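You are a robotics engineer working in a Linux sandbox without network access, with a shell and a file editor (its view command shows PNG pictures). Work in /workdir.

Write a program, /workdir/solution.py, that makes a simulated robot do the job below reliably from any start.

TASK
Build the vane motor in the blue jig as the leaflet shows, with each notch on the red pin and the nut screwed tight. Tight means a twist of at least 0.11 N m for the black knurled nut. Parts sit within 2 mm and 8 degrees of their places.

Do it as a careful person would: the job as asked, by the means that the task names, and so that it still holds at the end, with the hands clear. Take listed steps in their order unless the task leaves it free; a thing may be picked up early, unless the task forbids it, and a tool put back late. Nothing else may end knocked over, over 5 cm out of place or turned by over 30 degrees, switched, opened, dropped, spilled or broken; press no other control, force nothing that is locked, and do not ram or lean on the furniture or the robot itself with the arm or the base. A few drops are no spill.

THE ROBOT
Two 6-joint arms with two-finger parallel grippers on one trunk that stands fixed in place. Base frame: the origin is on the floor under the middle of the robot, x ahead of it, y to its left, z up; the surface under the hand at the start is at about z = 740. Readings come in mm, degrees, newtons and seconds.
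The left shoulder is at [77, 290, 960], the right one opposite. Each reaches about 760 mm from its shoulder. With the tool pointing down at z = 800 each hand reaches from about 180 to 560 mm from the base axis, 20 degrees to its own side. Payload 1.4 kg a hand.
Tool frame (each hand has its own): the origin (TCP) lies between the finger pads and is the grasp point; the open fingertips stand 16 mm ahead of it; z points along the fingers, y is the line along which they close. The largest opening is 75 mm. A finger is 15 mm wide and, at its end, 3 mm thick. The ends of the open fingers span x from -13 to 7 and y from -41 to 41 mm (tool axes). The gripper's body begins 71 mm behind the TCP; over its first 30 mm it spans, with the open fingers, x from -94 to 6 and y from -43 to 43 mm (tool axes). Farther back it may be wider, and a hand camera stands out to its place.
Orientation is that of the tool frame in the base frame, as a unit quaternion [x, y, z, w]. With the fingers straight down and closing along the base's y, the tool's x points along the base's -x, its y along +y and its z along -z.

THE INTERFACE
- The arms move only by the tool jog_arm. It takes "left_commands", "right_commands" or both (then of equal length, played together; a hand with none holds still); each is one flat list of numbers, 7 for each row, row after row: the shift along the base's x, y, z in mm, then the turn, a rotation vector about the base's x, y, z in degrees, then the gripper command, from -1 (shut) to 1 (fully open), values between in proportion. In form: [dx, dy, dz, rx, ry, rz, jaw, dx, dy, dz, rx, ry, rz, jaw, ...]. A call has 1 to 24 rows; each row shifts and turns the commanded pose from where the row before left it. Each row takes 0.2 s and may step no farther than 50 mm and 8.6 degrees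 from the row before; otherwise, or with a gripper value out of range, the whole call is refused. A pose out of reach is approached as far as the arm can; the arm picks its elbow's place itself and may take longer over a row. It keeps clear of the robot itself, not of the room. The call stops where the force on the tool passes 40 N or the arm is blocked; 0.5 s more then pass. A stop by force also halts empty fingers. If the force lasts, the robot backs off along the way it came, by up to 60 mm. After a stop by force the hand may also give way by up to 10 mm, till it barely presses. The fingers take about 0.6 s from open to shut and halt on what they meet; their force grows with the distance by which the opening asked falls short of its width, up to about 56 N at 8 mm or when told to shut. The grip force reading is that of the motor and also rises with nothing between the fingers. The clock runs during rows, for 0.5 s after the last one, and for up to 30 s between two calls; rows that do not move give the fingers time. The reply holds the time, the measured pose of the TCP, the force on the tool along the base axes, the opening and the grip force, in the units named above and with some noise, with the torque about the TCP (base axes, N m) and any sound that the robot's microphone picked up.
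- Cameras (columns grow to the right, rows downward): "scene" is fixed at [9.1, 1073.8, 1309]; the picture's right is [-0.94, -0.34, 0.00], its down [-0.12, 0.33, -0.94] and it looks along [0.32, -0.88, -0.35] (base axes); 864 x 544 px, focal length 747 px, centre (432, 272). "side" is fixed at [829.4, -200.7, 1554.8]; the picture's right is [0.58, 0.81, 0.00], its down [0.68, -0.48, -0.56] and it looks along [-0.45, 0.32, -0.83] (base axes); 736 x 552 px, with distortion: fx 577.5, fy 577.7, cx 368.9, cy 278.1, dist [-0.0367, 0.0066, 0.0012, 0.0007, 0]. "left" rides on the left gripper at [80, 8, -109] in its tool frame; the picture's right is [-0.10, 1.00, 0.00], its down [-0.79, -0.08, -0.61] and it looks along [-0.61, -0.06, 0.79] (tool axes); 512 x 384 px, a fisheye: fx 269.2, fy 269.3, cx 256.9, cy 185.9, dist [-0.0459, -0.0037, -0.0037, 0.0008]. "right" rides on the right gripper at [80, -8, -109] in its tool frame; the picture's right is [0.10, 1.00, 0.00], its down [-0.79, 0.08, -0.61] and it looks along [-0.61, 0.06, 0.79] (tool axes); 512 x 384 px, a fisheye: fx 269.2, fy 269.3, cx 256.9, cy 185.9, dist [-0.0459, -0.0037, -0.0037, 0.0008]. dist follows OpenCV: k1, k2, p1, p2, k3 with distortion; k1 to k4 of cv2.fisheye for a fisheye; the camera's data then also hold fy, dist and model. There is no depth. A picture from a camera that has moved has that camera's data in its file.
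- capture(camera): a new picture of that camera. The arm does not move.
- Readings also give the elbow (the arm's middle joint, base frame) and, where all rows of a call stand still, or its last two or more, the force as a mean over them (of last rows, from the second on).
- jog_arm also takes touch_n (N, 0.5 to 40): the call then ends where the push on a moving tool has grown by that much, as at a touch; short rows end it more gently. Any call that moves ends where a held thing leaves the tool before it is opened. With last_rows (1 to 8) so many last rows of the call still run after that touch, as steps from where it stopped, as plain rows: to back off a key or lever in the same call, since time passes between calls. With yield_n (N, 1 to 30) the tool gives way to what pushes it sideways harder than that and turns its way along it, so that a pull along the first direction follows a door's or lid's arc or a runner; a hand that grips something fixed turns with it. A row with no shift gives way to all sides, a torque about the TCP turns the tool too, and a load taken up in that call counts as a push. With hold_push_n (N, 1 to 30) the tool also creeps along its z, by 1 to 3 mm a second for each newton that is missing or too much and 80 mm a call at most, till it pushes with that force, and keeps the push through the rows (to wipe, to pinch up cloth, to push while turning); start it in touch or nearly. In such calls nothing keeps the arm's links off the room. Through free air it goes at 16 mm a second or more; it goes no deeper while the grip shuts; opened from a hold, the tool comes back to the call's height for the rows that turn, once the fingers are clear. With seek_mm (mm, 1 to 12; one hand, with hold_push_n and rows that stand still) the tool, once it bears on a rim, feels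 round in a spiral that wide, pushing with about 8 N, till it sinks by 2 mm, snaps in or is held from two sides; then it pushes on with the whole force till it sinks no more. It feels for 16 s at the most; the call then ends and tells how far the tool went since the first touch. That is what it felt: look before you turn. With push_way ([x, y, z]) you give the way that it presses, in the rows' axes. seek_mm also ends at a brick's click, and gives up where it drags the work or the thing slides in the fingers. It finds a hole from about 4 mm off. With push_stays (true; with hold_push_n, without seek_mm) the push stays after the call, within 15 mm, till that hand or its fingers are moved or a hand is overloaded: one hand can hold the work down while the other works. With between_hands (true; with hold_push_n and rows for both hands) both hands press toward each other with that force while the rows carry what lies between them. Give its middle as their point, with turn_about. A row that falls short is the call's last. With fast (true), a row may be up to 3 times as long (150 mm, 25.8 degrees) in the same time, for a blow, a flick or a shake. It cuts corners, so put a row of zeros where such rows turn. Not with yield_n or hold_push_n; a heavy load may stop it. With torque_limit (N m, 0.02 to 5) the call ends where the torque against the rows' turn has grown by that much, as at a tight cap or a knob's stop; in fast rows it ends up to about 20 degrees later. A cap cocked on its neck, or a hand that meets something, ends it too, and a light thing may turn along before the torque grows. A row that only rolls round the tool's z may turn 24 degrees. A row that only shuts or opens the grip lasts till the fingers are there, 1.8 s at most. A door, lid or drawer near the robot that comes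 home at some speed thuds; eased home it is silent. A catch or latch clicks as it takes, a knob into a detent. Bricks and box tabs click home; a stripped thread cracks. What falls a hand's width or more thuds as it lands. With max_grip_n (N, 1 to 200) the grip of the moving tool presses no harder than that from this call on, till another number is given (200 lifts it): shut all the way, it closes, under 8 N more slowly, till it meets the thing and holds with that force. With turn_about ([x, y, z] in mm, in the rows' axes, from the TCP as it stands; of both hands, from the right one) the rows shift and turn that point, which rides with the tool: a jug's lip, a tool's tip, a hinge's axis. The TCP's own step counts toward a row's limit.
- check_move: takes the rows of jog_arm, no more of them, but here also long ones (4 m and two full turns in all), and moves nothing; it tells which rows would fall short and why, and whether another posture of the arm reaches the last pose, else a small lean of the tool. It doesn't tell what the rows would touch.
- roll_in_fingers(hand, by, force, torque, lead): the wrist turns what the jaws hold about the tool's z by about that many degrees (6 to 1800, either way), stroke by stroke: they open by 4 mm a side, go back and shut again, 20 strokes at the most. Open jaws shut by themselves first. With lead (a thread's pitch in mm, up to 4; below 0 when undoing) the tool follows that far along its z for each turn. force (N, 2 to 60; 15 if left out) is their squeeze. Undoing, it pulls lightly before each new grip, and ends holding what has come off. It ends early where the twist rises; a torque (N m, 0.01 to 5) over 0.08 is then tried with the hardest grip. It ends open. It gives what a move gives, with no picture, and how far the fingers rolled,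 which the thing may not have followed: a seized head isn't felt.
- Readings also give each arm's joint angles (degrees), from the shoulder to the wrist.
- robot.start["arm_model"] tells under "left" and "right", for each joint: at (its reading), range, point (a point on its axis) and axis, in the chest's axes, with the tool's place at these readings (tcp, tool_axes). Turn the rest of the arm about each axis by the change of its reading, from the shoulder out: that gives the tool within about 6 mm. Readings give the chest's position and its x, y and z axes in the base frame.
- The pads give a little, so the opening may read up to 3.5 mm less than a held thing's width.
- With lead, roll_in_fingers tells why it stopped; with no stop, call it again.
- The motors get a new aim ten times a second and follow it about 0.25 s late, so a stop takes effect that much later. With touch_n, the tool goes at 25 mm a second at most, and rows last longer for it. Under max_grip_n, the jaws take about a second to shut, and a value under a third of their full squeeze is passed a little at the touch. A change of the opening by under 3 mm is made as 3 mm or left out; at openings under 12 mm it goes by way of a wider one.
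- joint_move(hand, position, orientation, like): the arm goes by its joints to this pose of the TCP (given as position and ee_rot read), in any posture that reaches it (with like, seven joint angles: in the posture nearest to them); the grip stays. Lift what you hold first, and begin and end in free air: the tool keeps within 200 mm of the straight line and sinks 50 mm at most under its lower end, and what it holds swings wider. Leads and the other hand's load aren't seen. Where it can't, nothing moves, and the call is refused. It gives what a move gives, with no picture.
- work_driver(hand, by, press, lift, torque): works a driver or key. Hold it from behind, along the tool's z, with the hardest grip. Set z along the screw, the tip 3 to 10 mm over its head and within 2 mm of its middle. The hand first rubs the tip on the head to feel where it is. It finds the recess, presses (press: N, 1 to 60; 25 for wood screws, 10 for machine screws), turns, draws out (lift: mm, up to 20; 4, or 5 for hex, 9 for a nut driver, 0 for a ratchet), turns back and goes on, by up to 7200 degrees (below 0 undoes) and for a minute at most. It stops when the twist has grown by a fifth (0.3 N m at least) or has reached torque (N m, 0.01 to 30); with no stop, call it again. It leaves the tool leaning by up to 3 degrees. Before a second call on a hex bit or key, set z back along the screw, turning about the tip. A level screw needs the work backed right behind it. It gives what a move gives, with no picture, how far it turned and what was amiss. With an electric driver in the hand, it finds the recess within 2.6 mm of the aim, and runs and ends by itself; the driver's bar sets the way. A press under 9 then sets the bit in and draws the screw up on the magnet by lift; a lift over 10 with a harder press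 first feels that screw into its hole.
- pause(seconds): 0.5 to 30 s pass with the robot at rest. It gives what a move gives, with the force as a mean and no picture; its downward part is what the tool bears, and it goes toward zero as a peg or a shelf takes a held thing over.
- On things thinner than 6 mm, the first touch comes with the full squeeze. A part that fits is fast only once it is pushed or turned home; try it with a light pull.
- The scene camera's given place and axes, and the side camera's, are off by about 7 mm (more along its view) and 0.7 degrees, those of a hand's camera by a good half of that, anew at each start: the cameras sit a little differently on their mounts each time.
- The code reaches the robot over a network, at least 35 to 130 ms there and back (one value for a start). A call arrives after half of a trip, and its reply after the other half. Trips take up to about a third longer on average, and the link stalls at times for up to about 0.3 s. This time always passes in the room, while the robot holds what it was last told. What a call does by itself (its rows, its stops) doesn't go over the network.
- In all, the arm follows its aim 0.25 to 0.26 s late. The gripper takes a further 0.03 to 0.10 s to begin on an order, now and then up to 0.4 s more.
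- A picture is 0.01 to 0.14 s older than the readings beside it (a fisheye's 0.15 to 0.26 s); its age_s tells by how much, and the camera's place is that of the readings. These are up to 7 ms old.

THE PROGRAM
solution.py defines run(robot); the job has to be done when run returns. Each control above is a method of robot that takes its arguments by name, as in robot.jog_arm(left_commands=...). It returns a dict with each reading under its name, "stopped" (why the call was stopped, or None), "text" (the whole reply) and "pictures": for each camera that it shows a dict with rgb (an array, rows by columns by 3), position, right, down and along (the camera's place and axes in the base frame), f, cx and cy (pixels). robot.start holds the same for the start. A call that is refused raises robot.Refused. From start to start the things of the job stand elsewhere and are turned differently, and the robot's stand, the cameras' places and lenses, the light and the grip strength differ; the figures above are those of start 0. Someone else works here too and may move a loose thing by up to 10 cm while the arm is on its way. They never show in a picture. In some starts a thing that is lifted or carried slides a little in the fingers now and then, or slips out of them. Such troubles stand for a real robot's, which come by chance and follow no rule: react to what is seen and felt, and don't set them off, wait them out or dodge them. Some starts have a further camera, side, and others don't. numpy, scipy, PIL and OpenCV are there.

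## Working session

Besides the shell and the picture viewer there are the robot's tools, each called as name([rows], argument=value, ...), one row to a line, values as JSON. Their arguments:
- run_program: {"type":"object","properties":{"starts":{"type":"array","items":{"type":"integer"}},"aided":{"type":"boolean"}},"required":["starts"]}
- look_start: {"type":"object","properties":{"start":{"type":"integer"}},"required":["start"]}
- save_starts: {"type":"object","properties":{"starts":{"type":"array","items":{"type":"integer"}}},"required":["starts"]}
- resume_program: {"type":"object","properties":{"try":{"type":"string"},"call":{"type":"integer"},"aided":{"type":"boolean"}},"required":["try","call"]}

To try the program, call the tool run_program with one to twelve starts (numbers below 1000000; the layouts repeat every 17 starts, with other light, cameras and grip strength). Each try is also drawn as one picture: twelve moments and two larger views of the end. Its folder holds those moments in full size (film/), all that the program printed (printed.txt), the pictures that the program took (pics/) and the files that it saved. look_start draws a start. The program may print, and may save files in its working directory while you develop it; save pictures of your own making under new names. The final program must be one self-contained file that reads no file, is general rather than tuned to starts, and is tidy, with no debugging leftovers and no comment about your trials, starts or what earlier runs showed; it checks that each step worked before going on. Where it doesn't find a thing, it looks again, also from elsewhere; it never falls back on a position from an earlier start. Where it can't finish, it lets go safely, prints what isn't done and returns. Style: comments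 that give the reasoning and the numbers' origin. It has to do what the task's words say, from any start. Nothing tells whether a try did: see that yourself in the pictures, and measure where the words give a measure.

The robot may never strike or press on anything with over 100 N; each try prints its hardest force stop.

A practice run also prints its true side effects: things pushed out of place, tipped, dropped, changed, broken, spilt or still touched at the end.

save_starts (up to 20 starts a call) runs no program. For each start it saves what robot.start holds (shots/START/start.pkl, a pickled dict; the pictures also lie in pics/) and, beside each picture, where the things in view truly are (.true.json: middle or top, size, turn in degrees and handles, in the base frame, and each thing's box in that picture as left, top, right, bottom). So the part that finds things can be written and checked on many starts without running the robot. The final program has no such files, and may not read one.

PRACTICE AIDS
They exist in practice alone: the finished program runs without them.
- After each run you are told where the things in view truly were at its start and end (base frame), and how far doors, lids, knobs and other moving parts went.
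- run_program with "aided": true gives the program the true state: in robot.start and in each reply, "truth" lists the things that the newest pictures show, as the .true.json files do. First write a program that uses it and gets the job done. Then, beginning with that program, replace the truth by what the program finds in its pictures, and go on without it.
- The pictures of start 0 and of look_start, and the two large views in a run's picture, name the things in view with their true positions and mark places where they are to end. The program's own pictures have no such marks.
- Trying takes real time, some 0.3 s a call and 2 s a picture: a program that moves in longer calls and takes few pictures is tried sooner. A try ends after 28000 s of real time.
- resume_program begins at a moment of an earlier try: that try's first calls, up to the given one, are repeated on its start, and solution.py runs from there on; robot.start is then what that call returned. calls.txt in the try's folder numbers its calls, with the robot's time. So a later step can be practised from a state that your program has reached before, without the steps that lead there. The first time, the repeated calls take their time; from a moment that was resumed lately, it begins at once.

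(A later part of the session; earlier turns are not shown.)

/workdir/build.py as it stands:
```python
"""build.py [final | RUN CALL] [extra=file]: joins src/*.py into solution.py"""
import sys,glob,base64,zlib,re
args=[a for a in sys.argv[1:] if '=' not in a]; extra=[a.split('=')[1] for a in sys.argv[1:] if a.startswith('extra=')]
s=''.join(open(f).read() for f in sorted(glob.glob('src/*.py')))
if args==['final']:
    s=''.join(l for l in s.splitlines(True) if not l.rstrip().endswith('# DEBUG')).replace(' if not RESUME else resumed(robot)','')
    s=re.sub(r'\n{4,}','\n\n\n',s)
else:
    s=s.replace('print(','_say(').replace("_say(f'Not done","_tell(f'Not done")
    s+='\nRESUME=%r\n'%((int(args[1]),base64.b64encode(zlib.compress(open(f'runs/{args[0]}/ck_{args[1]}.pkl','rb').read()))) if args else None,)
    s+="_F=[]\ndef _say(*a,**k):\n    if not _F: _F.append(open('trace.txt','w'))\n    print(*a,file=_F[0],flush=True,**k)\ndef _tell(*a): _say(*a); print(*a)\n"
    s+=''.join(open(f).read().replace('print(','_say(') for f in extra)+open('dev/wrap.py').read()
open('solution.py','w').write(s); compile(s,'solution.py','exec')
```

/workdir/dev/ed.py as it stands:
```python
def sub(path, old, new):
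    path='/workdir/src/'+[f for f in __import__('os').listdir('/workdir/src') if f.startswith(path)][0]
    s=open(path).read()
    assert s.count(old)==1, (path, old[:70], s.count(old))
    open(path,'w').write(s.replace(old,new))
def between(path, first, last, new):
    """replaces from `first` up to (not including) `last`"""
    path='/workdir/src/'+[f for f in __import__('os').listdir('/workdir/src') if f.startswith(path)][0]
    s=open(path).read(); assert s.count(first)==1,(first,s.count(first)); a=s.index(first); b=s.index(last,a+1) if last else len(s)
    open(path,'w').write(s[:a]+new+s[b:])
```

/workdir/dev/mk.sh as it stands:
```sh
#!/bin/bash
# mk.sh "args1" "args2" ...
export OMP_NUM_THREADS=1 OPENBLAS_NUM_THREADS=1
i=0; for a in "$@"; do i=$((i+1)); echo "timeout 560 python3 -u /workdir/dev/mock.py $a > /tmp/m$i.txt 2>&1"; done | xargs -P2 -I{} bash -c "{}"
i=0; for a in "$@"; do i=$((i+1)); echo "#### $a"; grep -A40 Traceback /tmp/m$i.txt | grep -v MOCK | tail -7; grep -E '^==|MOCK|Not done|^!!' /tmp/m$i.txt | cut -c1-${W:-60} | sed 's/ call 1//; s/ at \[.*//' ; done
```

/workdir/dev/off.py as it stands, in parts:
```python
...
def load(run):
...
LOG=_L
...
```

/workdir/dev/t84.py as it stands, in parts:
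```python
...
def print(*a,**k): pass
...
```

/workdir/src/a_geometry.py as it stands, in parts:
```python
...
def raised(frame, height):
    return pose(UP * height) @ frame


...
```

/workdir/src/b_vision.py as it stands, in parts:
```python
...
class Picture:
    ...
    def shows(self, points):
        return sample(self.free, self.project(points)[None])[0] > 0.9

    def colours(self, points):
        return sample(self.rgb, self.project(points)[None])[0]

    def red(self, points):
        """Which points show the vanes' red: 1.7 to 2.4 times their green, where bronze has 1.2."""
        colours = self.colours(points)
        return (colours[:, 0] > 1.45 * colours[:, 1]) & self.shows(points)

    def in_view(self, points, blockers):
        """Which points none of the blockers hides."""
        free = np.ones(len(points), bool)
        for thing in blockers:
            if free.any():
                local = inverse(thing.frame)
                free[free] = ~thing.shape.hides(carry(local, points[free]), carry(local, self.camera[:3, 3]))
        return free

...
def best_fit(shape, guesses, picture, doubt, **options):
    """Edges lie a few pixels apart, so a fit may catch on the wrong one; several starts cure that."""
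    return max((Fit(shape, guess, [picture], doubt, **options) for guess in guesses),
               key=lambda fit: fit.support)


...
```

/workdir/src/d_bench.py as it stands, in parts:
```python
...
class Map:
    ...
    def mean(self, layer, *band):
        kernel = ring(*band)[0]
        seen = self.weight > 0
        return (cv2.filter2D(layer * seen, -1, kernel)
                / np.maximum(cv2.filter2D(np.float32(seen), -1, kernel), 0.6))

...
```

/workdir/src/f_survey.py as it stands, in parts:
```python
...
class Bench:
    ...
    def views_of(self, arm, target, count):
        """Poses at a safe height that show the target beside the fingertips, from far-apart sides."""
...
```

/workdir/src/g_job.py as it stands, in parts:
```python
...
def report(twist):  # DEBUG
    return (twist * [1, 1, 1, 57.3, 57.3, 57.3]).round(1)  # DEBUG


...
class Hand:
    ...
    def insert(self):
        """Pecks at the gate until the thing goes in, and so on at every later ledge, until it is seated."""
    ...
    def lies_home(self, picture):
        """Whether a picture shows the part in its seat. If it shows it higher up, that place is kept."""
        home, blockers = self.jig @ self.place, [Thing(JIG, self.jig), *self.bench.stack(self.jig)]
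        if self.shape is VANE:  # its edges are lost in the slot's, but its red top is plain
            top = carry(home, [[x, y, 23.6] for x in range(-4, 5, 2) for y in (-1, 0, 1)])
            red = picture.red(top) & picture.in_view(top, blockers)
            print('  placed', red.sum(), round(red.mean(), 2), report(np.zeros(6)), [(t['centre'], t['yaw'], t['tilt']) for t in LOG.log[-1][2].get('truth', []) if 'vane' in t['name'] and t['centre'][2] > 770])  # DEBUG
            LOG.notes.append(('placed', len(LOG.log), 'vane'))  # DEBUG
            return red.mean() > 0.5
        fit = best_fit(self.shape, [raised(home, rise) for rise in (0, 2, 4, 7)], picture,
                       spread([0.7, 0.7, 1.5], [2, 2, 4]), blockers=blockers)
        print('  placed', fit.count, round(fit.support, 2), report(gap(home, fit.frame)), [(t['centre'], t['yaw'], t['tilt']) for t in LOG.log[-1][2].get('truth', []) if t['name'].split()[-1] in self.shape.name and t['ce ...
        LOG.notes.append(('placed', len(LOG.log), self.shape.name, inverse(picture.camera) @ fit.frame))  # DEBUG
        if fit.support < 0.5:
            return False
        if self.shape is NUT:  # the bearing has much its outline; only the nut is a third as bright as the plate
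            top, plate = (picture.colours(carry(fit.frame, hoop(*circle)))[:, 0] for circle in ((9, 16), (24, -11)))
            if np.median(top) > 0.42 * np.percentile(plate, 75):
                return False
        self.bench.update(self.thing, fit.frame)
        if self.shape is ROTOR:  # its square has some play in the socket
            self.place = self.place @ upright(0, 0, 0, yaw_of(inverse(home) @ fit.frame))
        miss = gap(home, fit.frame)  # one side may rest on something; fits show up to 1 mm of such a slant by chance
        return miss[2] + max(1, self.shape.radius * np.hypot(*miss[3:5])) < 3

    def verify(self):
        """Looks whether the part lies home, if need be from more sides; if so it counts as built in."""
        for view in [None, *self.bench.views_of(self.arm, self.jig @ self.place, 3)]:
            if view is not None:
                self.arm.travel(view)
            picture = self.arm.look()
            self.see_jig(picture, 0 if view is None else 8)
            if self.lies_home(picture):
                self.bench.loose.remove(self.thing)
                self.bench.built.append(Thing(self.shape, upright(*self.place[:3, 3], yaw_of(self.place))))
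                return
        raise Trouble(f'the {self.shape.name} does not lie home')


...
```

```bash
cd /workdir && cat > dev/t113.py <<'EOF'
import pickle,numpy as np
np.set_printoptions(precision=2,suppress=True,linewidth=200)
R=pickle.load(open('dev/slots.pkl','rb'))
Q=[0,0.5,2,10,50,90,98,99.5,100]
for name,sel in (('vis>=8',lambda r:r['vis'].sum()>=8),('placed vis>=8',lambda r:r['vis'].sum()>=8 and r['placed']),('vis 4-7',lambda r:4<=r['vis'].sum()<8)):
  print('##',name)
  for fname,f in (('share>1.45',lambda c:(c[:,0]>1.45*c[:,1]).mean()),('share>1.25',lambda c:(c[:,0]>1.25*c[:,1]).mean()),('median ratio',lambda c:np.median(c[:,0]/(c[:,1]+1))),('median R-G',lambda c:np.median(c[:,0]-c[:,1])),('median R-G-(G-B)',lambda c:np.median(c[:,0]-2*c[:,1]+c[:,2]))):
    for full in (True,False):
        v=np.array([f(r['col'][r['vis']]) for r in R if sel(r) and r['full']==full]); print(fname.ljust(18),'full ' if full else 'empty',len(v),np.percentile(v,Q))
print('lowest full')
F=[(np.median(r['col'][r['vis'],0]-r['col'][r['vis'],1]),r) for r in R if r['vis'].sum()>=8]
for v,r in sorted([x for x in F if x[1]['full']],key=lambda x:x[0])[:14]: print(round(v),r['run'],r['call'],r['yaw'],r['placed'],r['vis'].sum(),round(r['dist']),round(r['steep'],2),np.median(r['col'][r['vis']],0))
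print('highest empty')
for v,r in sorted([x for x in F if not x[1]['full']],key=lambda x:-x[0])[:14]: print(round(v),r['run'],r['call'],r['yaw'],r['placed'],r['vis'].sum(),round(r['dist']),round(r['steep'],2),np.median(r['col'][r['vis']],0))
EOF
python3 dev/t113.py
```

```text
## vis>=8
share>1.45         full  1620 [0.   0.   0.   0.   0.93 1.   1.   1.   1.  ]
share>1.45         empty 2016 [0.   0.   0.   0.   0.   0.07 0.27 0.4  0.67]
share>1.25         full  1620 [0.   0.   0.   0.33 1.   1.   1.   1.   1.  ]
share>1.25         empty 2016 [0.   0.   0.   0.   0.   0.33 0.6  0.87 1.  ]
median ratio       full  1620 [1.02 1.05 1.09 1.18 1.81 2.16 2.38 2.48 2.56]
median ratio       empty 2016 [0.39 0.66 0.74 0.91 1.06 1.16 1.2  1.27 1.29]
median R-G         full  1620 [  4.67   7.14  13.05  21.21  55.98  84.56 101.88 113.02 121.06]
median R-G         empty 2016 [-7.13 -4.66 -3.15 -0.62  2.25  8.24 13.34 16.35 21.77]
median R-G-(G-B)   full  1620 [ 0.31  3.97  8.75 19.16 48.57 71.   84.95 91.78 95.41]
median R-G-(G-B)   empty 2016 [-30.81 -25.26 -21.43 -14.13  -3.05   0.91   2.49   4.37   7.18]
## placed vis>=8
share>1.45         full  516 [0.   0.   0.   0.33 1.   1.   1.   1.   1.  ]
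share>1.45         empty 630 [0.   0.   0.   0.   0.   0.07 0.26 0.36 0.4 ]
share>1.25         full  516 [0.   0.   0.22 0.67 1.   1.   1.   1.   1.  ]
share>1.25         empty 630 [0.   0.   0.   0.   0.   0.33 0.62 0.8  0.87]
median ratio       full  516 [1.09 1.11 1.16 1.35 1.86 2.12 2.27 2.39 2.51]
median ratio       empty 630 [0.39 0.65 0.75 0.9  1.04 1.15 1.2  1.26 1.29]
median R-G         full  516 [ 12.49  16.04  20.    35.45  58.84  81.14 101.48 110.45 121.06]
median R-G         empty 630 [-6.21 -4.58 -3.13 -1.    1.96  8.13 12.9  17.48 20.06]
median R-G-(G-B)   full  516 [ 5.94 14.01 19.18 32.15 50.26 69.28 83.23 92.27 95.41]
median R-G-(G-B)   empty 630 [-29.85 -24.66 -20.07 -12.76  -2.14   0.95   2.61   3.81   5.25]
## vis 4-7
share>1.45         full  86 [0.   0.   0.   0.   0.78 1.   1.   1.   1.  ]
share>1.45         empty 18 [0. 0. 0. 0. 0. 0. 0. 0. 0.]
share>1.25         full  86 [0. 0. 0. 0. 1. 1. 1. 1. 1.]
share>1.25         empty 18 [0.   0.   0.   0.   0.   0.   0.26 0.37 0.4 ]
median ratio       full  86 [1.04 1.04 1.07 1.15 1.7  2.1  2.24 2.28 2.3 ]
median ratio       empty 18 [0.93 0.93 0.93 0.94 0.96 1.   1.03 1.05 1.05]
median R-G         full  86 [ 4.77  7.05 10.27 15.49 44.26 65.81 78.02 80.2  80.65]
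median R-G         empty 18 [-4.13 -4.11 -4.06 -3.7  -1.5   1.14  1.9   2.19  2.29]
median R-G-(G-B)   full  86 [ 3.84  4.42  9.25 14.59 39.   55.78 62.15 64.1  64.75]
median R-G-(G-B)   empty 18 [-6.86 -6.83 -6.73 -6.38 -2.15  1.19  2.74  3.28  3.46]
lowest full
5 062_start340 240 90 False 12 176 0.37 [130.97 121.85 122.08]
5 062_start340 249 270 False 15 173 0.34 [136.5  131.97 131.31]
6 053_start320 213 270 False 15 163 0.57 [246.43 242.98 237.42]
6 061_start323 293 270 False 15 169 0.35 [116.18 112.71 115.64]
6 061_start326 246 270 False 15 173 0.43 [130.97 120.18 115.9 ]
7 062_start340 253 90 False 12 173 0.33 [124.88 119.01 119.76]
7 062_start340 251 90 False 12 174 0.34 [105.41  97.42  99.82]
7 061_start323 291 270 False 15 168 0.35 [115.83 112.41 116.38]
7 062_start340 249 90 False 12 174 0.34 [132.19 120.2  119.76]
7 052_start289 235 270 False 15 177 0.36 [145.92 143.53 148.72]
7 053_start313 218 0 False 9 168 0.44 [93.79 82.47 80.84]
8 062_start340 251 270 False 15 172 0.34 [99.12 93.31 94.68]
9 053_start320 211 270 False 15 163 0.57 [244.62 229.12 222.95]
9 052_start290 201 0 False 9 168 0.35 [108.72  99.53 102.5 ]
highest empty
22 053_start306 150 180 False 15 160 0.96 [115.23  96.51  56.44]
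22 053_start306 152 180 False 15 146 0.95 [101.39  80.35  43.38]
20 053_start306 163 180 True 15 158 0.96 [99.83 80.19 47.59]
19 053_start306 155 180 False 15 137 0.94 [95.57 77.75 46.16]
19 053_start318 206 180 True 15 171 0.96 [125.92 107.34  70.12]
18 053_start314 196 90 True 15 171 0.96 [83.62 65.94 41.03]
18 052_start291 182 0 False 15 170 0.97 [125.24 105.7   58.28]
18 052_start288 145 90 True 15 165 0.95 [113.41  95.42  53.48]
17 053_start314 188 90 False 15 169 0.96 [79.04 61.   33.96]
16 061_start323 179 180 False 15 166 0.96 [103.68  84.99  52.14]
16 052_start299 174 0 False 15 167 0.99 [97.38 81.   43.39]
16 053_start314 206 0 False 15 169 0.96 [76.73 60.18 34.34]
16 052_start299 181 0 True 15 165 0.99 [100.29  84.39  47.99]
16 053_start314 192 90 False 15 149 0.95 [71.16 55.9  34.34]
```

```bash
cd /workdir && grep -n "\.red(" src/*.py; grep -h '^!!' runs/062_start33[5-9]/trace.txt runs/062_start34*/trace.txt | cut -c1-170; sed -n 271,284p runs/062_start333/trace.txt | cut -c1-150;  sed -n 332,356p runs/062_start333/trace.txt | cut -c1-150; python3 - <<'EOF'
import pickle,numpy as np
for r in pickle.load(open('dev/slots.pkl','rb')):
    if r['run']=='062_start334' and 250<=r['call']<=260 and r['yaw']==180:
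        c=r['col'][r['vis']]; print(r['call'],r['full'],r['vis'].sum(),round(r['steep'],2),len(c) and np.median(c@[1,-2,1]))
EOF
```

```text
src/g_job.py:317:            red = picture.red(top) & picture.in_view(top, blockers)
!! the rotor is not where it was
!! bias 198 [-0.1  0.2 -1.1  0.7 -0.  -0.1]
!! STOP call 274 stopped in row 6 (left hand): the held thing left the tool; the comman []
!! the left arm fell short: stopped in row 6 (left hand): the held thing left the tool; the commanded pose is now the measured one
!! bias 358 [ 0.1 -0.  -0.2  1.  -0.1  0. ]
!! the bearing is not where it was
!! bias 154 [-0.1 -0.6  1.  -0.7 -0.1 -0. ]
!! bias 365 [ 0.1 -0.2  1.  -0.8  0.   0.1]
!! bias 482 [ 0.  -0.1  1.  -0.4  0.  -0.1]
!! bias 394 [ 0.  -0.3  1.1 -0.7 -0.  -0.1]
== vane call 265 left (24, -5)  cost 4.3 at [ 412. -125.] to [490.  -1. 774.] yaws [-81, 0]
   check holder 497 0.96 [ 0.9 -4.   0.1  0.1  0.1 -0.4] z 742.3 notch 0.91
   check holder 477 0.96 [-1.  -1.3  0.2 -0.   0.1 -0.2] z 742.5 notch 0.91
   at [1.8 2.5 2.9] [-0.1 -0.2  0.2]
   at [4.8 4.3 9.5] [-0.4 -0.1 -0.1]
Trying again, because the fingers do not get round the vane.
!! the fingers do not get round the vane
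== vane call 275 left (24, -3)  cost 5.2 at [ 345. -141.] to [505.  13. 774.] yaws [-82, -90]
   check holder 506 0.96 [1.  0.  1.1 0.1 0.  0.3] z 743.6 notch 0.91
   check holder 485 0.96 [-0.7 -0.8 -0.6 -0.  -0.   0.1] z 743.0 notch 0.9
   at [2.6 3.  5.7] [-0.5 -0.2 -0.1]
   at [3.7 2.1 6.6] [-0.6 -0.3 -0.2]
Trying again, because the fingers do not get round the vane.
!! the fingers do not get round the vane
== vane call 344 left (24, -5)  cost 8.3 at [ 412. -126.] to [490.  -1. 774.] yaws [-81, -1]
   check holder 472 0.95 [ 1.3 -3.4  2.4  0.2  0.2 -0.4] z 742.4 notch 0.91
   check holder 455 0.96 [-1.2 -1.4  0.2 -0.  -0.  -0. ] z 742.5 notch 0.91
   at [3.9 3.8 5. ] [-0.6 -0.7  0.2]
!! bias 354 [-0.2 -0.8  0.2 -1.1 -0.1 -0.1]
   at [4.3 3.3 8.9] [-0.6 -0.5  0.1]
Trying again, because the fingers do not get round the vane.
!! the fingers do not get round the vane
== vane call 356 left (24, -3)  cost 9.3 at [ 344. -141.] to [505.  14. 774.] yaws [-81, -91]
   check holder 471 0.97 [1.1 0.5 0.7 0.1 0.1 0.3] z 743.2 notch 0.91
   check holder 448 0.98 [-0.3 -0.8 -0.2 -0.2 -0.  -0. ] z 743.0 notch 0.91
   at [-1.4 -0.5 -0.1] [ 0.3  0.2 -0.1]
   at [ 0.2  0.4 -0.2] [-0.1 -0.1 -0.1]
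   gripped 3.0 52.7
   check holder 417 0.98 [ 0.1 -0.   0.1 -0.2  0.  -0. ] z 743.2 notch 0.86
   jig 449 0.91 [ 0.1 -1.4 -1.4  0.1 -0.1 -0.2] tilt 0.1
   rotor 104 0.91 [-0.  -0.7  0.2  0.  -0.   0.3]
   jig 464 0.92 [-0.6 -0.5 -0.1  0.3  0.  -0. ] tilt 0.39
   rotor 76 0.86 [-0.  -0.3  0.2 -0.  -0.  -0.6]
  over 23.3 [-0.1  0.9 26.7 -0.   0.3  0.5] [0. 0.]  
  peck [ 0.6 -0.6 24.7 -0.3  0.3 -0.1] [-1.5, 1.1, 2.2]
   jig 459 0.9 [ 0.6  0.7 -0.3 -0.2 -0.  -0. ] tilt 0.24
   rotor 72 0.87 [-0.  -0.4  0.2 -0.  -0.   0.5]
  over 23.3 [-0.3 -0.3 25.1 -0.3  0.1 -0.5] [0.  0.5]  
  peck [-0.4 -0.6 25.1 -0.  -0.   0. ] [-5.5, 3.2, 2.2]
252 True 0 0.76 0
256 True 6 0.77 14.3515625
258 True 15 0.56 38.0625
260 True 15 0.56 31.9375
```

```bash
cd /workdir && python3 - <<'EOF'
import sys; sys.path.insert(0,'dev')
from ed import sub, between
between('b','    def red(self, points):','    def in_view(','''    def redness(self, points):
        """Red and blue over green: 14 to 90 on a vane, even where glare pales it; under 8 on grey or bronze."""
        return self.colours(points) @ [1, -2, 1]

''')
between('g','            red = picture.red(top) &','        fit = best_fit(self.shape, [raised(home, rise)','''            top = top[picture.shows(top) & picture.in_view(top, blockers)]
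            print('  placed', len(top), len(top) and round(np.median(picture.redness(top))), report(np.zeros(6)), [(t['centre'], t['yaw'], t['tilt']) for t in LOG.log[-1][2].get('truth', []) if 'vane' in t['name'] and t['centre'][2] > 770])  # DEBUG
            LOG.notes.append(('placed', len(LOG.log), 'vane'))  # DEBUG
            return len(top) > 7 and np.median(picture.redness(top)) > 11
''')
sub('g',"self.bench.views_of(self.arm, self.jig @ self.place, 3)]","self.bench.views_of(self.arm, self.jig @ self.place, 5)]")
EOF
cat src/f_survey.py
```

```text
# ---------------------------------------------------------------- what lies where

# Poses from which the left hand sees its half of the bench: x, y, z, yaw and lean.
# They keep clear of a leaflet that stands as near as 500 mm. The right hand's are mirrored.
OVERVIEWS = ((250, 180, 950, 0, 0), (370, 160, 940, -10, 5), (450, 140, 930, -15, 15), (400, 60, 930, -35, 15))
FURTHER_VIEWS = ((300, 280, 900, 40, 0), (400, 250, 900, 30, 15), (380, -20, 900, -50, 30), (300, 40, 900, -60, 0))
PARKED = (250, 330, 950, 0, 0)
LOOSE = (HOLDER, LOWER_PLATE, UPPER_PLATE, BEARING, BEARING, CYLINDER, ROTOR, NUT)


def own_pose(arm, x, y, z, yaw, lean):
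    return pose((x, y * arm.side, z), tool_axes(yaw * arm.side, lean))


def best_views(thing, pictures, blockers):
    """The three pictures that show most of a thing from nearest by."""
    def merit(picture):
        points = carry(thing.frame, thing.shape.points[::10])
        shown = (picture.shows(points) & picture.in_view(points, blockers)).mean()
        return shown ** 2 / np.linalg.norm(picture.camera[:3, 3] - thing.frame[:3, 3]) ** 2
    return sorted(pictures, key=merit)[::-1][:3]


def locate(shape, guess, picture, span, yaws=(0,), blockers=()):
    """Fits a thing that stands on the bench within span of the guess, turned by about one of the yaws."""
    def fits(guesses):
        return [Fit(shape, frame, [picture], ON_BENCH, blockers=blockers) for frame in guesses]

    step = max(1.2, np.linalg.norm(picture.camera[:3, 3] - guess[:3, 3]) / 130)
    # A notch is too small to be sought before the rim is found; the cylinder's bore is off-centre, though.
    fit = max(fits(search(shape, guess, picture, span, step, yaws[::15] if shape is CYLINDER else yaws)[:3]),
              key=lambda fit: fit.support)
    if shape.name == 'holder':  # its long edges hold a fit even where the ends have caught wrongly
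        return max(fits(fit.frame @ pose((x, 0, 0)) for x in (0, -3.5, 3.5)), key=lambda fit: fit.support)
    if shape is CYLINDER and len(yaws) > 1:
        return max(fits(search(shape, fit.frame, picture, 2, 1, yaws, 400)[:5]),
                   key=lambda fit: fit.support + 0.15 * fit.support_of(NOTCH))
    if shape.on_side and shape is not PROPPED:  # where nothing tells which way round it lies, the guess stands
        def sign(fit):
            return 5 * streaks(fit.frame, picture) if shape is FALLEN else fit.support + fit.support_of(BOSS)
        for f in fits(fit.frame @ upright(0, 0, 0, yaw) for yaw in (0, 180) if span in (10, 16)): print('   ends', round(yaw_of(f.frame)), round(f.support, 2), round(sign(f), 2))  # DEBUG
        return max(fits(fit.frame @ upright(0, 0, 0, yaw) for yaw in (0, 180)),
                   key=lambda fit: sign(fit) + 0.08 * fit.frame[:3, 0] @ guess[:3, 0])
    if shape in PLATES:
        fit.frame = to_notch(fit.frame, picture, guess)
    return fit


def all_yaws(shape):
    """The turns to try for a thing whose yaw is not known; a plate's notch is sought by itself."""
    if shape is VANE or shape.on_side:
        return range(0, 360 if shape is PROPPED else 180, 10)
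    return {HOLDER: range(0, 360, 5), CYLINDER: range(0, 360, 3), ROTOR: range(0, 90, 10)}.get(shape, (0,))


class Bench:
    """Keeps the jig, the parts in it, and the loose things."""

    def __init__(self, arms):
        self.arms, self.calibration = arms, Calibration(arms)
        self.loose, self.built = [], []
        self.holder = None
        self.corners = None  # of the stretch of bench that things have been seen on
        self.edge = None     # the y at which the brown table begins

    def stack(self, jig):
        """The parts built in so far, for a pose of the jig."""
        return [Thing(part.shape, jig @ part.frame) for part in self.built]

    def things(self, but=None):
        jig = self.calibration.jig
        return [Thing(JIG, jig), *self.stack(jig), *(t for t in self.loose if t is not but)]

    def obstacles(self, but=None):
        """Points on all things, on the brown table, and on a wall that leans as the leaflet does."""
        (near, _, _), (far, _, _) = self.corners
        wall = [[far + 15 + 0.73 * z, y, TABLE + z] for z in range(0, 260, 10) for y in range(-300, 300, 15)]
        table = [[x, self.edge + y * y, TABLE + 20] for x in np.arange(near - 60, far + 60, 5) for y in range(12)]
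        return np.concatenate([carry(t.frame, t.shape.seen_from(np.array([300, 0, 3000.0]))[0])
                               for t in self.things(but)] + [wall, table])

    def park(self, arm):
        if apart(arm.tool(), own_pose(arm, *PARKED)) > 40:
            arm.travel(own_pose(arm, *PARKED))

    def call(self, arm):
        """Makes room for one arm to work."""
        self.park(self.arms[arm is self.arms[0]])

    def tour(self, arm, views):
        """Takes a picture from each of these poses."""
        self.call(arm)
        arm.set_jaw(75)
        pictures = []
        for view in views:
            try:
                arm.travel(view)
                pictures.append(arm.look())
            except Trouble as trouble:
                print(f'A view is left out: {trouble}.')
        return pictures

    def calibrate(self, arm, views):
        """Takes pictures of the bench, and then of the jig from many sides; returns them all."""
        calibration, pictures = self.calibration, self.tour(arm, [own_pose(arm, *view) for view in views])[::-1]
        for picture in pictures:
            calibration.see_fingers(picture)
        for picture in pictures:
            if calibration.jig is None:
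                calibration.jig = calibration.find_jig(picture)
        if calibration.jig is None:
            return pictures
        for picture in pictures:
            calibration.see_jig(picture)
        for view in self.views_of(arm, raised(calibration.jig, 20), 4):
            for picture in self.tour(arm, [view]):
                pictures.append(picture)
                calibration.see_jig(picture)
        return pictures

    def views_of(self, arm, target, count):
        """Poses at a safe height that show the target beside the fingertips, from far-apart sides."""
        views = []
        for yaw in range(-135, 136, 15):
            for lean in (0, 15, 30):
                axes = tool_axes(yaw, lean)
                eye, sight = axes @ arm.mount[:3, 3], axes @ [-0.37, 0, 0.93]
                distance = (SAFE + 30 + eye[2] - target[2, 3]) / -sight[2]
                view = pose(target[:3, 3] - distance * sight - eye, axes)
                unhindered = view[0, 3] > BEAM_X and arm.hidden(view, Thing(BEARING, target)) == 0
                if unhindered and arm.joints_for(view)[1] > 6:
                    views.append((yaw, lean, view))
        chosen = views[:1]
        while len(chosen) < min(count, len(views)):
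            chosen.append(max(views, key=lambda v: min(np.hypot(v[0] - c[0], 2 * (v[1] - c[1])) for c in chosen)))
        return [view for *_, view in sorted(chosen, key=lambda v: v[0])]

    def spot(self, sought, pictures, weak, lost=None):
        """The thing of this shape that the pictures show best and that is not known yet.

        A thing in plain view has a merit over 0.7, a chance likeness seldom over 0.5.
        So a weak match is only for when no more pictures are to come.
        """
        least, best = 0.15 if weak else 0.55, None
        others = [thing for thing in self.things(lost) if thing.slot is None]
        # The rotor stands on a foot of 8 mm and topples at a touch; the others have to drop for that.
        for shape in (shape for shape in LOOKS if shape.name == sought.name and (lost or sought in (shape, ROTOR))):
            for score, place in candidates(shape, pictures, 3, others):
                merit, frame = self.judge(shape, score, place, pictures, others)
                if merit > least:
                    least, best = merit, Thing(shape, upright(*frame[:2, 3], TABLE, yaw_of(frame)))
            if least > 0.75:
                break
        return best

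    @staticmethod
    def judge(shape, score, place, pictures, others):
        """The merit and the fitted pose of a place that has this score for looking like the shape."""
        views = best_views(Thing(shape, place), pictures, others)
        long = shape is HOLDER or shape.on_side  # a map shows the middle of these only roughly
        fits = [locate(shape, place, view, min(shape.radius / 2, 35) if long else 6, all_yaws(shape), others)
                for view in views[:2]]
        supports = [fit.support for fit in fits]
        merit = score + np.mean(supports) - 0.5
        if shape is BEARING:  # from afar its rings blur into one another, but nothing else has their colours
            merit = score + max(score, *supports) - 0.5
        elif long:  # one view may fit by chance, or the wrong way round, so the same pose has to fit three
            supports = [np.mean([locate(shape, fit.frame, view, 6, (0,), others).support for view in views])
                        for fit in fits]
            merit = 3 * (max(supports) - 0.42)
            if shape is HOLDER:  # its support is over 0.9, but the leaflet's lines lend it up to 0.7
                merit = score + 3 * (max(supports) - 0.85)
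        print('   ', 'fallen' * int(shape.on_side), shape.name, place[:2, 3], round(score, 2), [(round(float(f.support), 2), round(yaw_of(f.frame))) for f in fits], np.round(supports, 2) if long else '', round(merit, 2))  # DEBUG
        best = fits[np.argmax(supports)]
        return merit, best.frame if best.support > 0.6 else place

    def pocket(self, plate, pictures):
        """How much the brightness varies across the rim of a bearing pocket: over 0.25, on a plain face under 0.11."""
        others, changes = self.things(plate), [0]
        for picture in best_views(plate, pictures, others):
            frame = Fit(LOWER_PLATE, plate.frame, [picture], ON_BENCH, blockers=others).frame
            rings = [carry(frame, hoop(radius, 10)) for radius in range(11, 19)]
            seen = np.all([picture.shows(points) & picture.in_view(points, others) for points in rings], axis=0)
            changes += list(np.ptp(np.log([picture.colours(points).mean(1) + 10 for points in rings]), axis=0)[seen])
        return np.mean(changes)

    def survey(self):
        """Calibrates both arms and finds every loose thing, if need be with a second round of pictures."""
        if self.holder: return  # DEBUG
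        pictures = []
        for views in (OVERVIEWS, FURTHER_VIEWS):
            pictures += [picture for arm in self.arms for picture in self.calibrate(arm, views)]
            missing = self.take_stock(pictures, views is FURTHER_VIEWS)
            if missing is None:
                return
        raise Trouble(f'the {missing.name} is not in sight')

    def take_stock(self, pictures, last):
        """Notes where everything lies; returns the first shape that is not found."""
        print('  jig views', [self.calibration.views_of_jig(arm) for arm in self.arms])  # DEBUG
        if min(self.calibration.views_of_jig(arm) for arm in self.arms) < 3:
            return JIG
        for picture in pictures:
            picture.locate()
        self.loose, missing = [], list(LOOSE)
        for weak in (False, last):  # a half-hidden thing may show only when its neighbours are known
            for shape in list(missing):
                if thing := self.spot(shape, pictures, weak):
                    self.loose.append(thing)
                    missing.remove(shape)
        if missing:
            return missing[0]
        plates = [thing for thing in self.loose if thing.shape in PLATES]
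        print('   pockets', [round(self.pocket(plate, pictures), 2) for plate in plates])  # DEBUG
        for plate, shape in zip(sorted(plates, key=lambda plate: self.pocket(plate, pictures)), PLATES):
            plate.shape = shape
        self.corners = np.tile(self.calibration.jig[:3, 3], (2, 1))
        self.widen(self.things())
        self.edge = self.brown_table(pictures)
        self.holder = next(thing for thing in self.loose if thing.shape is HOLDER)
        self.loose += [Thing(VANE, None, slot) for slot in VANE_SLOTS]
        self.update(self.holder, self.holder.frame)
        return None

    def widen(self, things):
        points = np.concatenate([self.corners, *(carry(thing.frame, thing.shape.points) for thing in things)])
        self.corners = np.array([points.min(0), points.max(0)])

    def brown_table(self, pictures):
        """A table 20 mm higher adjoins the bench on the left. Unless seen, it counts as touching the parts."""
        depth = (GRID[:, 0, 0] > self.corners[0, 0]) & (GRID[:, 0, 0] < self.corners[1, 0])
        brown = seen = 0
        for view in (Map(picture, 0) for picture in pictures):
            brown = brown + ((view.warm > 0.2) * view.weight)[depth].sum(0)
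            seen = seen + view.weight[depth].sum(0)
        line = GRID[0, :, 1]
        return min(line[(brown > 0.7 * seen) & (line > self.corners[1, 1] - 20)], default=self.corners[1, 1])

    def update(self, thing, frame):
        """Stands a thing upright at a fitted pose, by the least turn that its symmetry allows."""
        if isinstance(thing.shape, Fallen) and tilt_of(frame) > 22:
            spin = upright(0, 0, 0, np.degrees(np.arctan2(frame[2, 1], frame[2, 0])))  # a swing leaves x on top
            thing.shape, frame = thing.shape.better, frame @ spin @ thing.shape.righted
        period = 360 if thing is self.holder else PARTS[thing.shape].period
        turn = wrapped(yaw_of(frame) - yaw_of(thing.frame), period) if period else 0
        thing.frame = upright(*frame[:3, 3], yaw_of(thing.frame) + turn)
        for vane in self.loose:
            if vane.slot is not None:
                vane.frame = self.holder.frame @ upright(vane.slot, 0, 4, 90)

    def check(self, thing, picture, span, turned=False):
        """Fits a thing again near its known place, and tells whether it is there."""
        may_lean = thing.strayed and thing.shape.standing in PLATES and not thing.shape.on_side
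        if may_lean:
            self.check_plate(thing, picture)
        if thing is self.holder or thing.slot is not None:
            # The holder's long edges fix a vane far better than its own short ones do.
            vanes = [vane for vane in self.loose if vane.slot is not None]
            shape = Shape('holder', *HOLDER.prisms, *(Prism((4, 10), 4, 27, (vane.slot, 0)) for vane in vanes))
            others = [other for other in self.things(self.holder) if other not in vanes]
            thing, fit = self.holder, locate(shape, self.holder.frame, picture, span,
                                             (-6, -3, 0, 3, 6) if turned else (0,), others)
        else:
            shape = NUT if turned and thing.shape is UPTURNED[NUT] else thing.shape  # the boss shows only near by
            fit = locate(shape, thing.frame, picture, span, all_yaws(shape) if turned else (0,), self.things(thing))
        print('   check', thing.shape.name, fit.count, round(fit.support, 2), report(gap(thing.frame, fit.frame)), 'z', round(fit.frame[2, 3], 1), 'notch', round(fit.support_of(NOTCH), 2))  # DEBUG
        there = fit.support > 0.55 and fit.count > max(20, thing.shape.radius)  # a glimpse does not fix a large thing
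        if turned and thing.shape is CYLINDER:  # a faint notch is believed only where it was seen before
            as_before = abs(yaw_of(inverse(thing.frame) @ fit.frame)) < 10
            there &= fit.support > 0.65 and (fit.support_of(NOTCH) > 0.2 or as_before)
        if there and may_lean and tilt_of(fit.frame) > 4:
            thing.frame = fit.frame
        elif there:
            self.update(thing, fit.frame)
        return there

    def check_plate(self, plate, picture):
        """Finds which face of a plate is up, and whether one side of it rests on a neighbour."""
        others = self.things(plate)
        fit = locate(LOWER_PLATE, plate.frame, picture, 16, blockers=others)
        top = fit.frame @ pose(10 * UP)
        sight = picture.camera[:3, 3] - top[:3, 3]  # along this a guess can rise and still match the picture
        guesses = [moved(top, tilt * np.r_[29 * sight / sight[2], axis]) @ pose(-10 * UP)
                   for tilt in (0.15, 0.33) for axis in hoop(1, 0, range(0, 360, 60))]
        leaning = best_fit(LOWER_PLATE, guesses, picture, spread([4, 4, 2.5], 5), blockers=others)
        print('   plate', round(fit.support, 2), round(tilt_of(fit.frame), 1), 'leaning', round(leaning.support, 2), round(tilt_of(leaning.frame), 1), leaning.frame[:3, 3].round(1))  # DEBUG
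        fit = leaning if leaning.support > fit.support + 0.1 else fit
        if fit.support > 0.55:
            plate.frame, standing = fit.frame, plate.shape.standing
            print('   pocket', round(self.pocket(plate, [picture]), 2))  # DEBUG
            right = (self.pocket(plate, [picture]) > 0.17) == (standing is UPPER_PLATE)
            plate.shape = standing if right else UPTURNED[standing]

    def check_nut(self, nut, picture):
        """Finds which face is up. In a close look a boss on top gains 0.45 to 0.85 of support, chance under 0.2."""
        others = self.things(nut)
        plain, boss = (locate(shape, nut.frame, picture, 10, blockers=others) for shape in (NUT, UPTURNED[NUT]))
        print('   boss', round(plain.support, 2), round(boss.support, 2), round(boss.support_of(BOSS), 2))  # DEBUG
        nut.shape = UPTURNED[NUT] if boss.support + boss.support_of(BOSS) - plain.support > 0.33 else NUT

    def check_round(self, thing, picture):
        """Like check, from higher up; the neighbours are fitted too, so that the fingers can avoid them."""
        for other in self.loose:
            near = apart(other.frame, thing.frame) < 70 + other.shape.radius
            if near and other is not thing and other.slot is None and (other is not self.holder or thing.slot is None):
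                self.check(other, picture, 14)
        return self.check(thing, picture, 16, True)

    def seek(self, thing):
        """Looks for a thing that has been moved: first round its last place, then all over the bench."""
        thing = thing if thing.slot is None else self.holder
        arms = sorted(self.arms, key=lambda arm: -arm.side * thing.frame[1, 3])
        pictures = []
        for views, arm in itertools.product((None, OVERVIEWS, FURTHER_VIEWS), arms):
            poses = [own_pose(arm, *view) for view in views] if views else self.views_of(arm, thing.frame, 3)
            pictures += self.tour(arm, poses)
            found = pictures and self.spot(thing.shape, pictures, views is FURTHER_VIEWS and arm is arms[1], thing)
            if found:
                thing.shape, thing.strayed = found.shape, True
                self.update(thing, found.frame)
                self.edge = max(self.edge, carry(thing.frame, thing.shape.points)[:, 1].max())
                return self.widen([thing])
        raise Trouble(f'the {thing.shape.name} is not in sight')

    def stops(self, thing):
        """Free places on the bench, well apart, where a thing can be set down for a while."""
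        places = GRID[::8, ::8].reshape(-1, 3)
        places = places[((places > self.corners[0] + 10) & (places < self.corners[1] - 10))[:, :2].all(1)]
        places = places[(places[:, 0] > BEAM_X + 65) & (places[:, 1] < self.edge - thing.shape.radius - 20)]
        for other in self.things(thing):
            places = places[~other.shape.covers(carry(inverse(other.frame), places), min(thing.shape.radius + 20, 49))]
        # Both arms reach best about 350 mm ahead of the robot, midway between them.
        chosen = []
        for place in sorted(places, key=lambda place: np.hypot(place[0] - 350, place[1] / 2)):
            if len(chosen) < 8 and all(np.linalg.norm(place - other) > 60 for other in chosen):
                chosen.append(place)
        return [upright(*place[:2], TABLE, yaw) for place in chosen
                for yaw in ((0, 45, 90, 135) if thing.shape is VANE or isinstance(thing.shape, Fallen) else (0,))]
```

```bash
cd /workdir && python3 build.py && bash dev/mk.sh "14" | tail -4; python3 build.py final && python3 dev/lint.py; wc solution.py; grep -n "DEBUG\|LOG\|RESUME\|checkpoint\|truth" solution.py; cp -r src src_bak22; cp solution.py final_v2.py
```

```text
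== nut right (0, 1.0)  cost 4.0
== nut left (0, 1.0)  cost 0.1
== spanner left (8, 1.6666666666666665) cost 0 sweep 
MOCK calls 441 clock 679 cpu 121 screw 2304 [('bearing', [0.
named once: ['run']
attributes never read: set()
252 profile unused {'eye'}
362 seen_from unused {'eye'}
1296 merit undefined? {'thing', 'blockers'}
1305 fits undefined? {'picture', 'shape', 'blockers'}
1318 sign undefined? {'picture', 'shape'}
1859 room undefined? {'obstacles', 'self'}
long lines []
  2191  14804 115786 solution.py
623:    """Where one arm's tool is for given joint readings, as the motors have it and in truth."""
```

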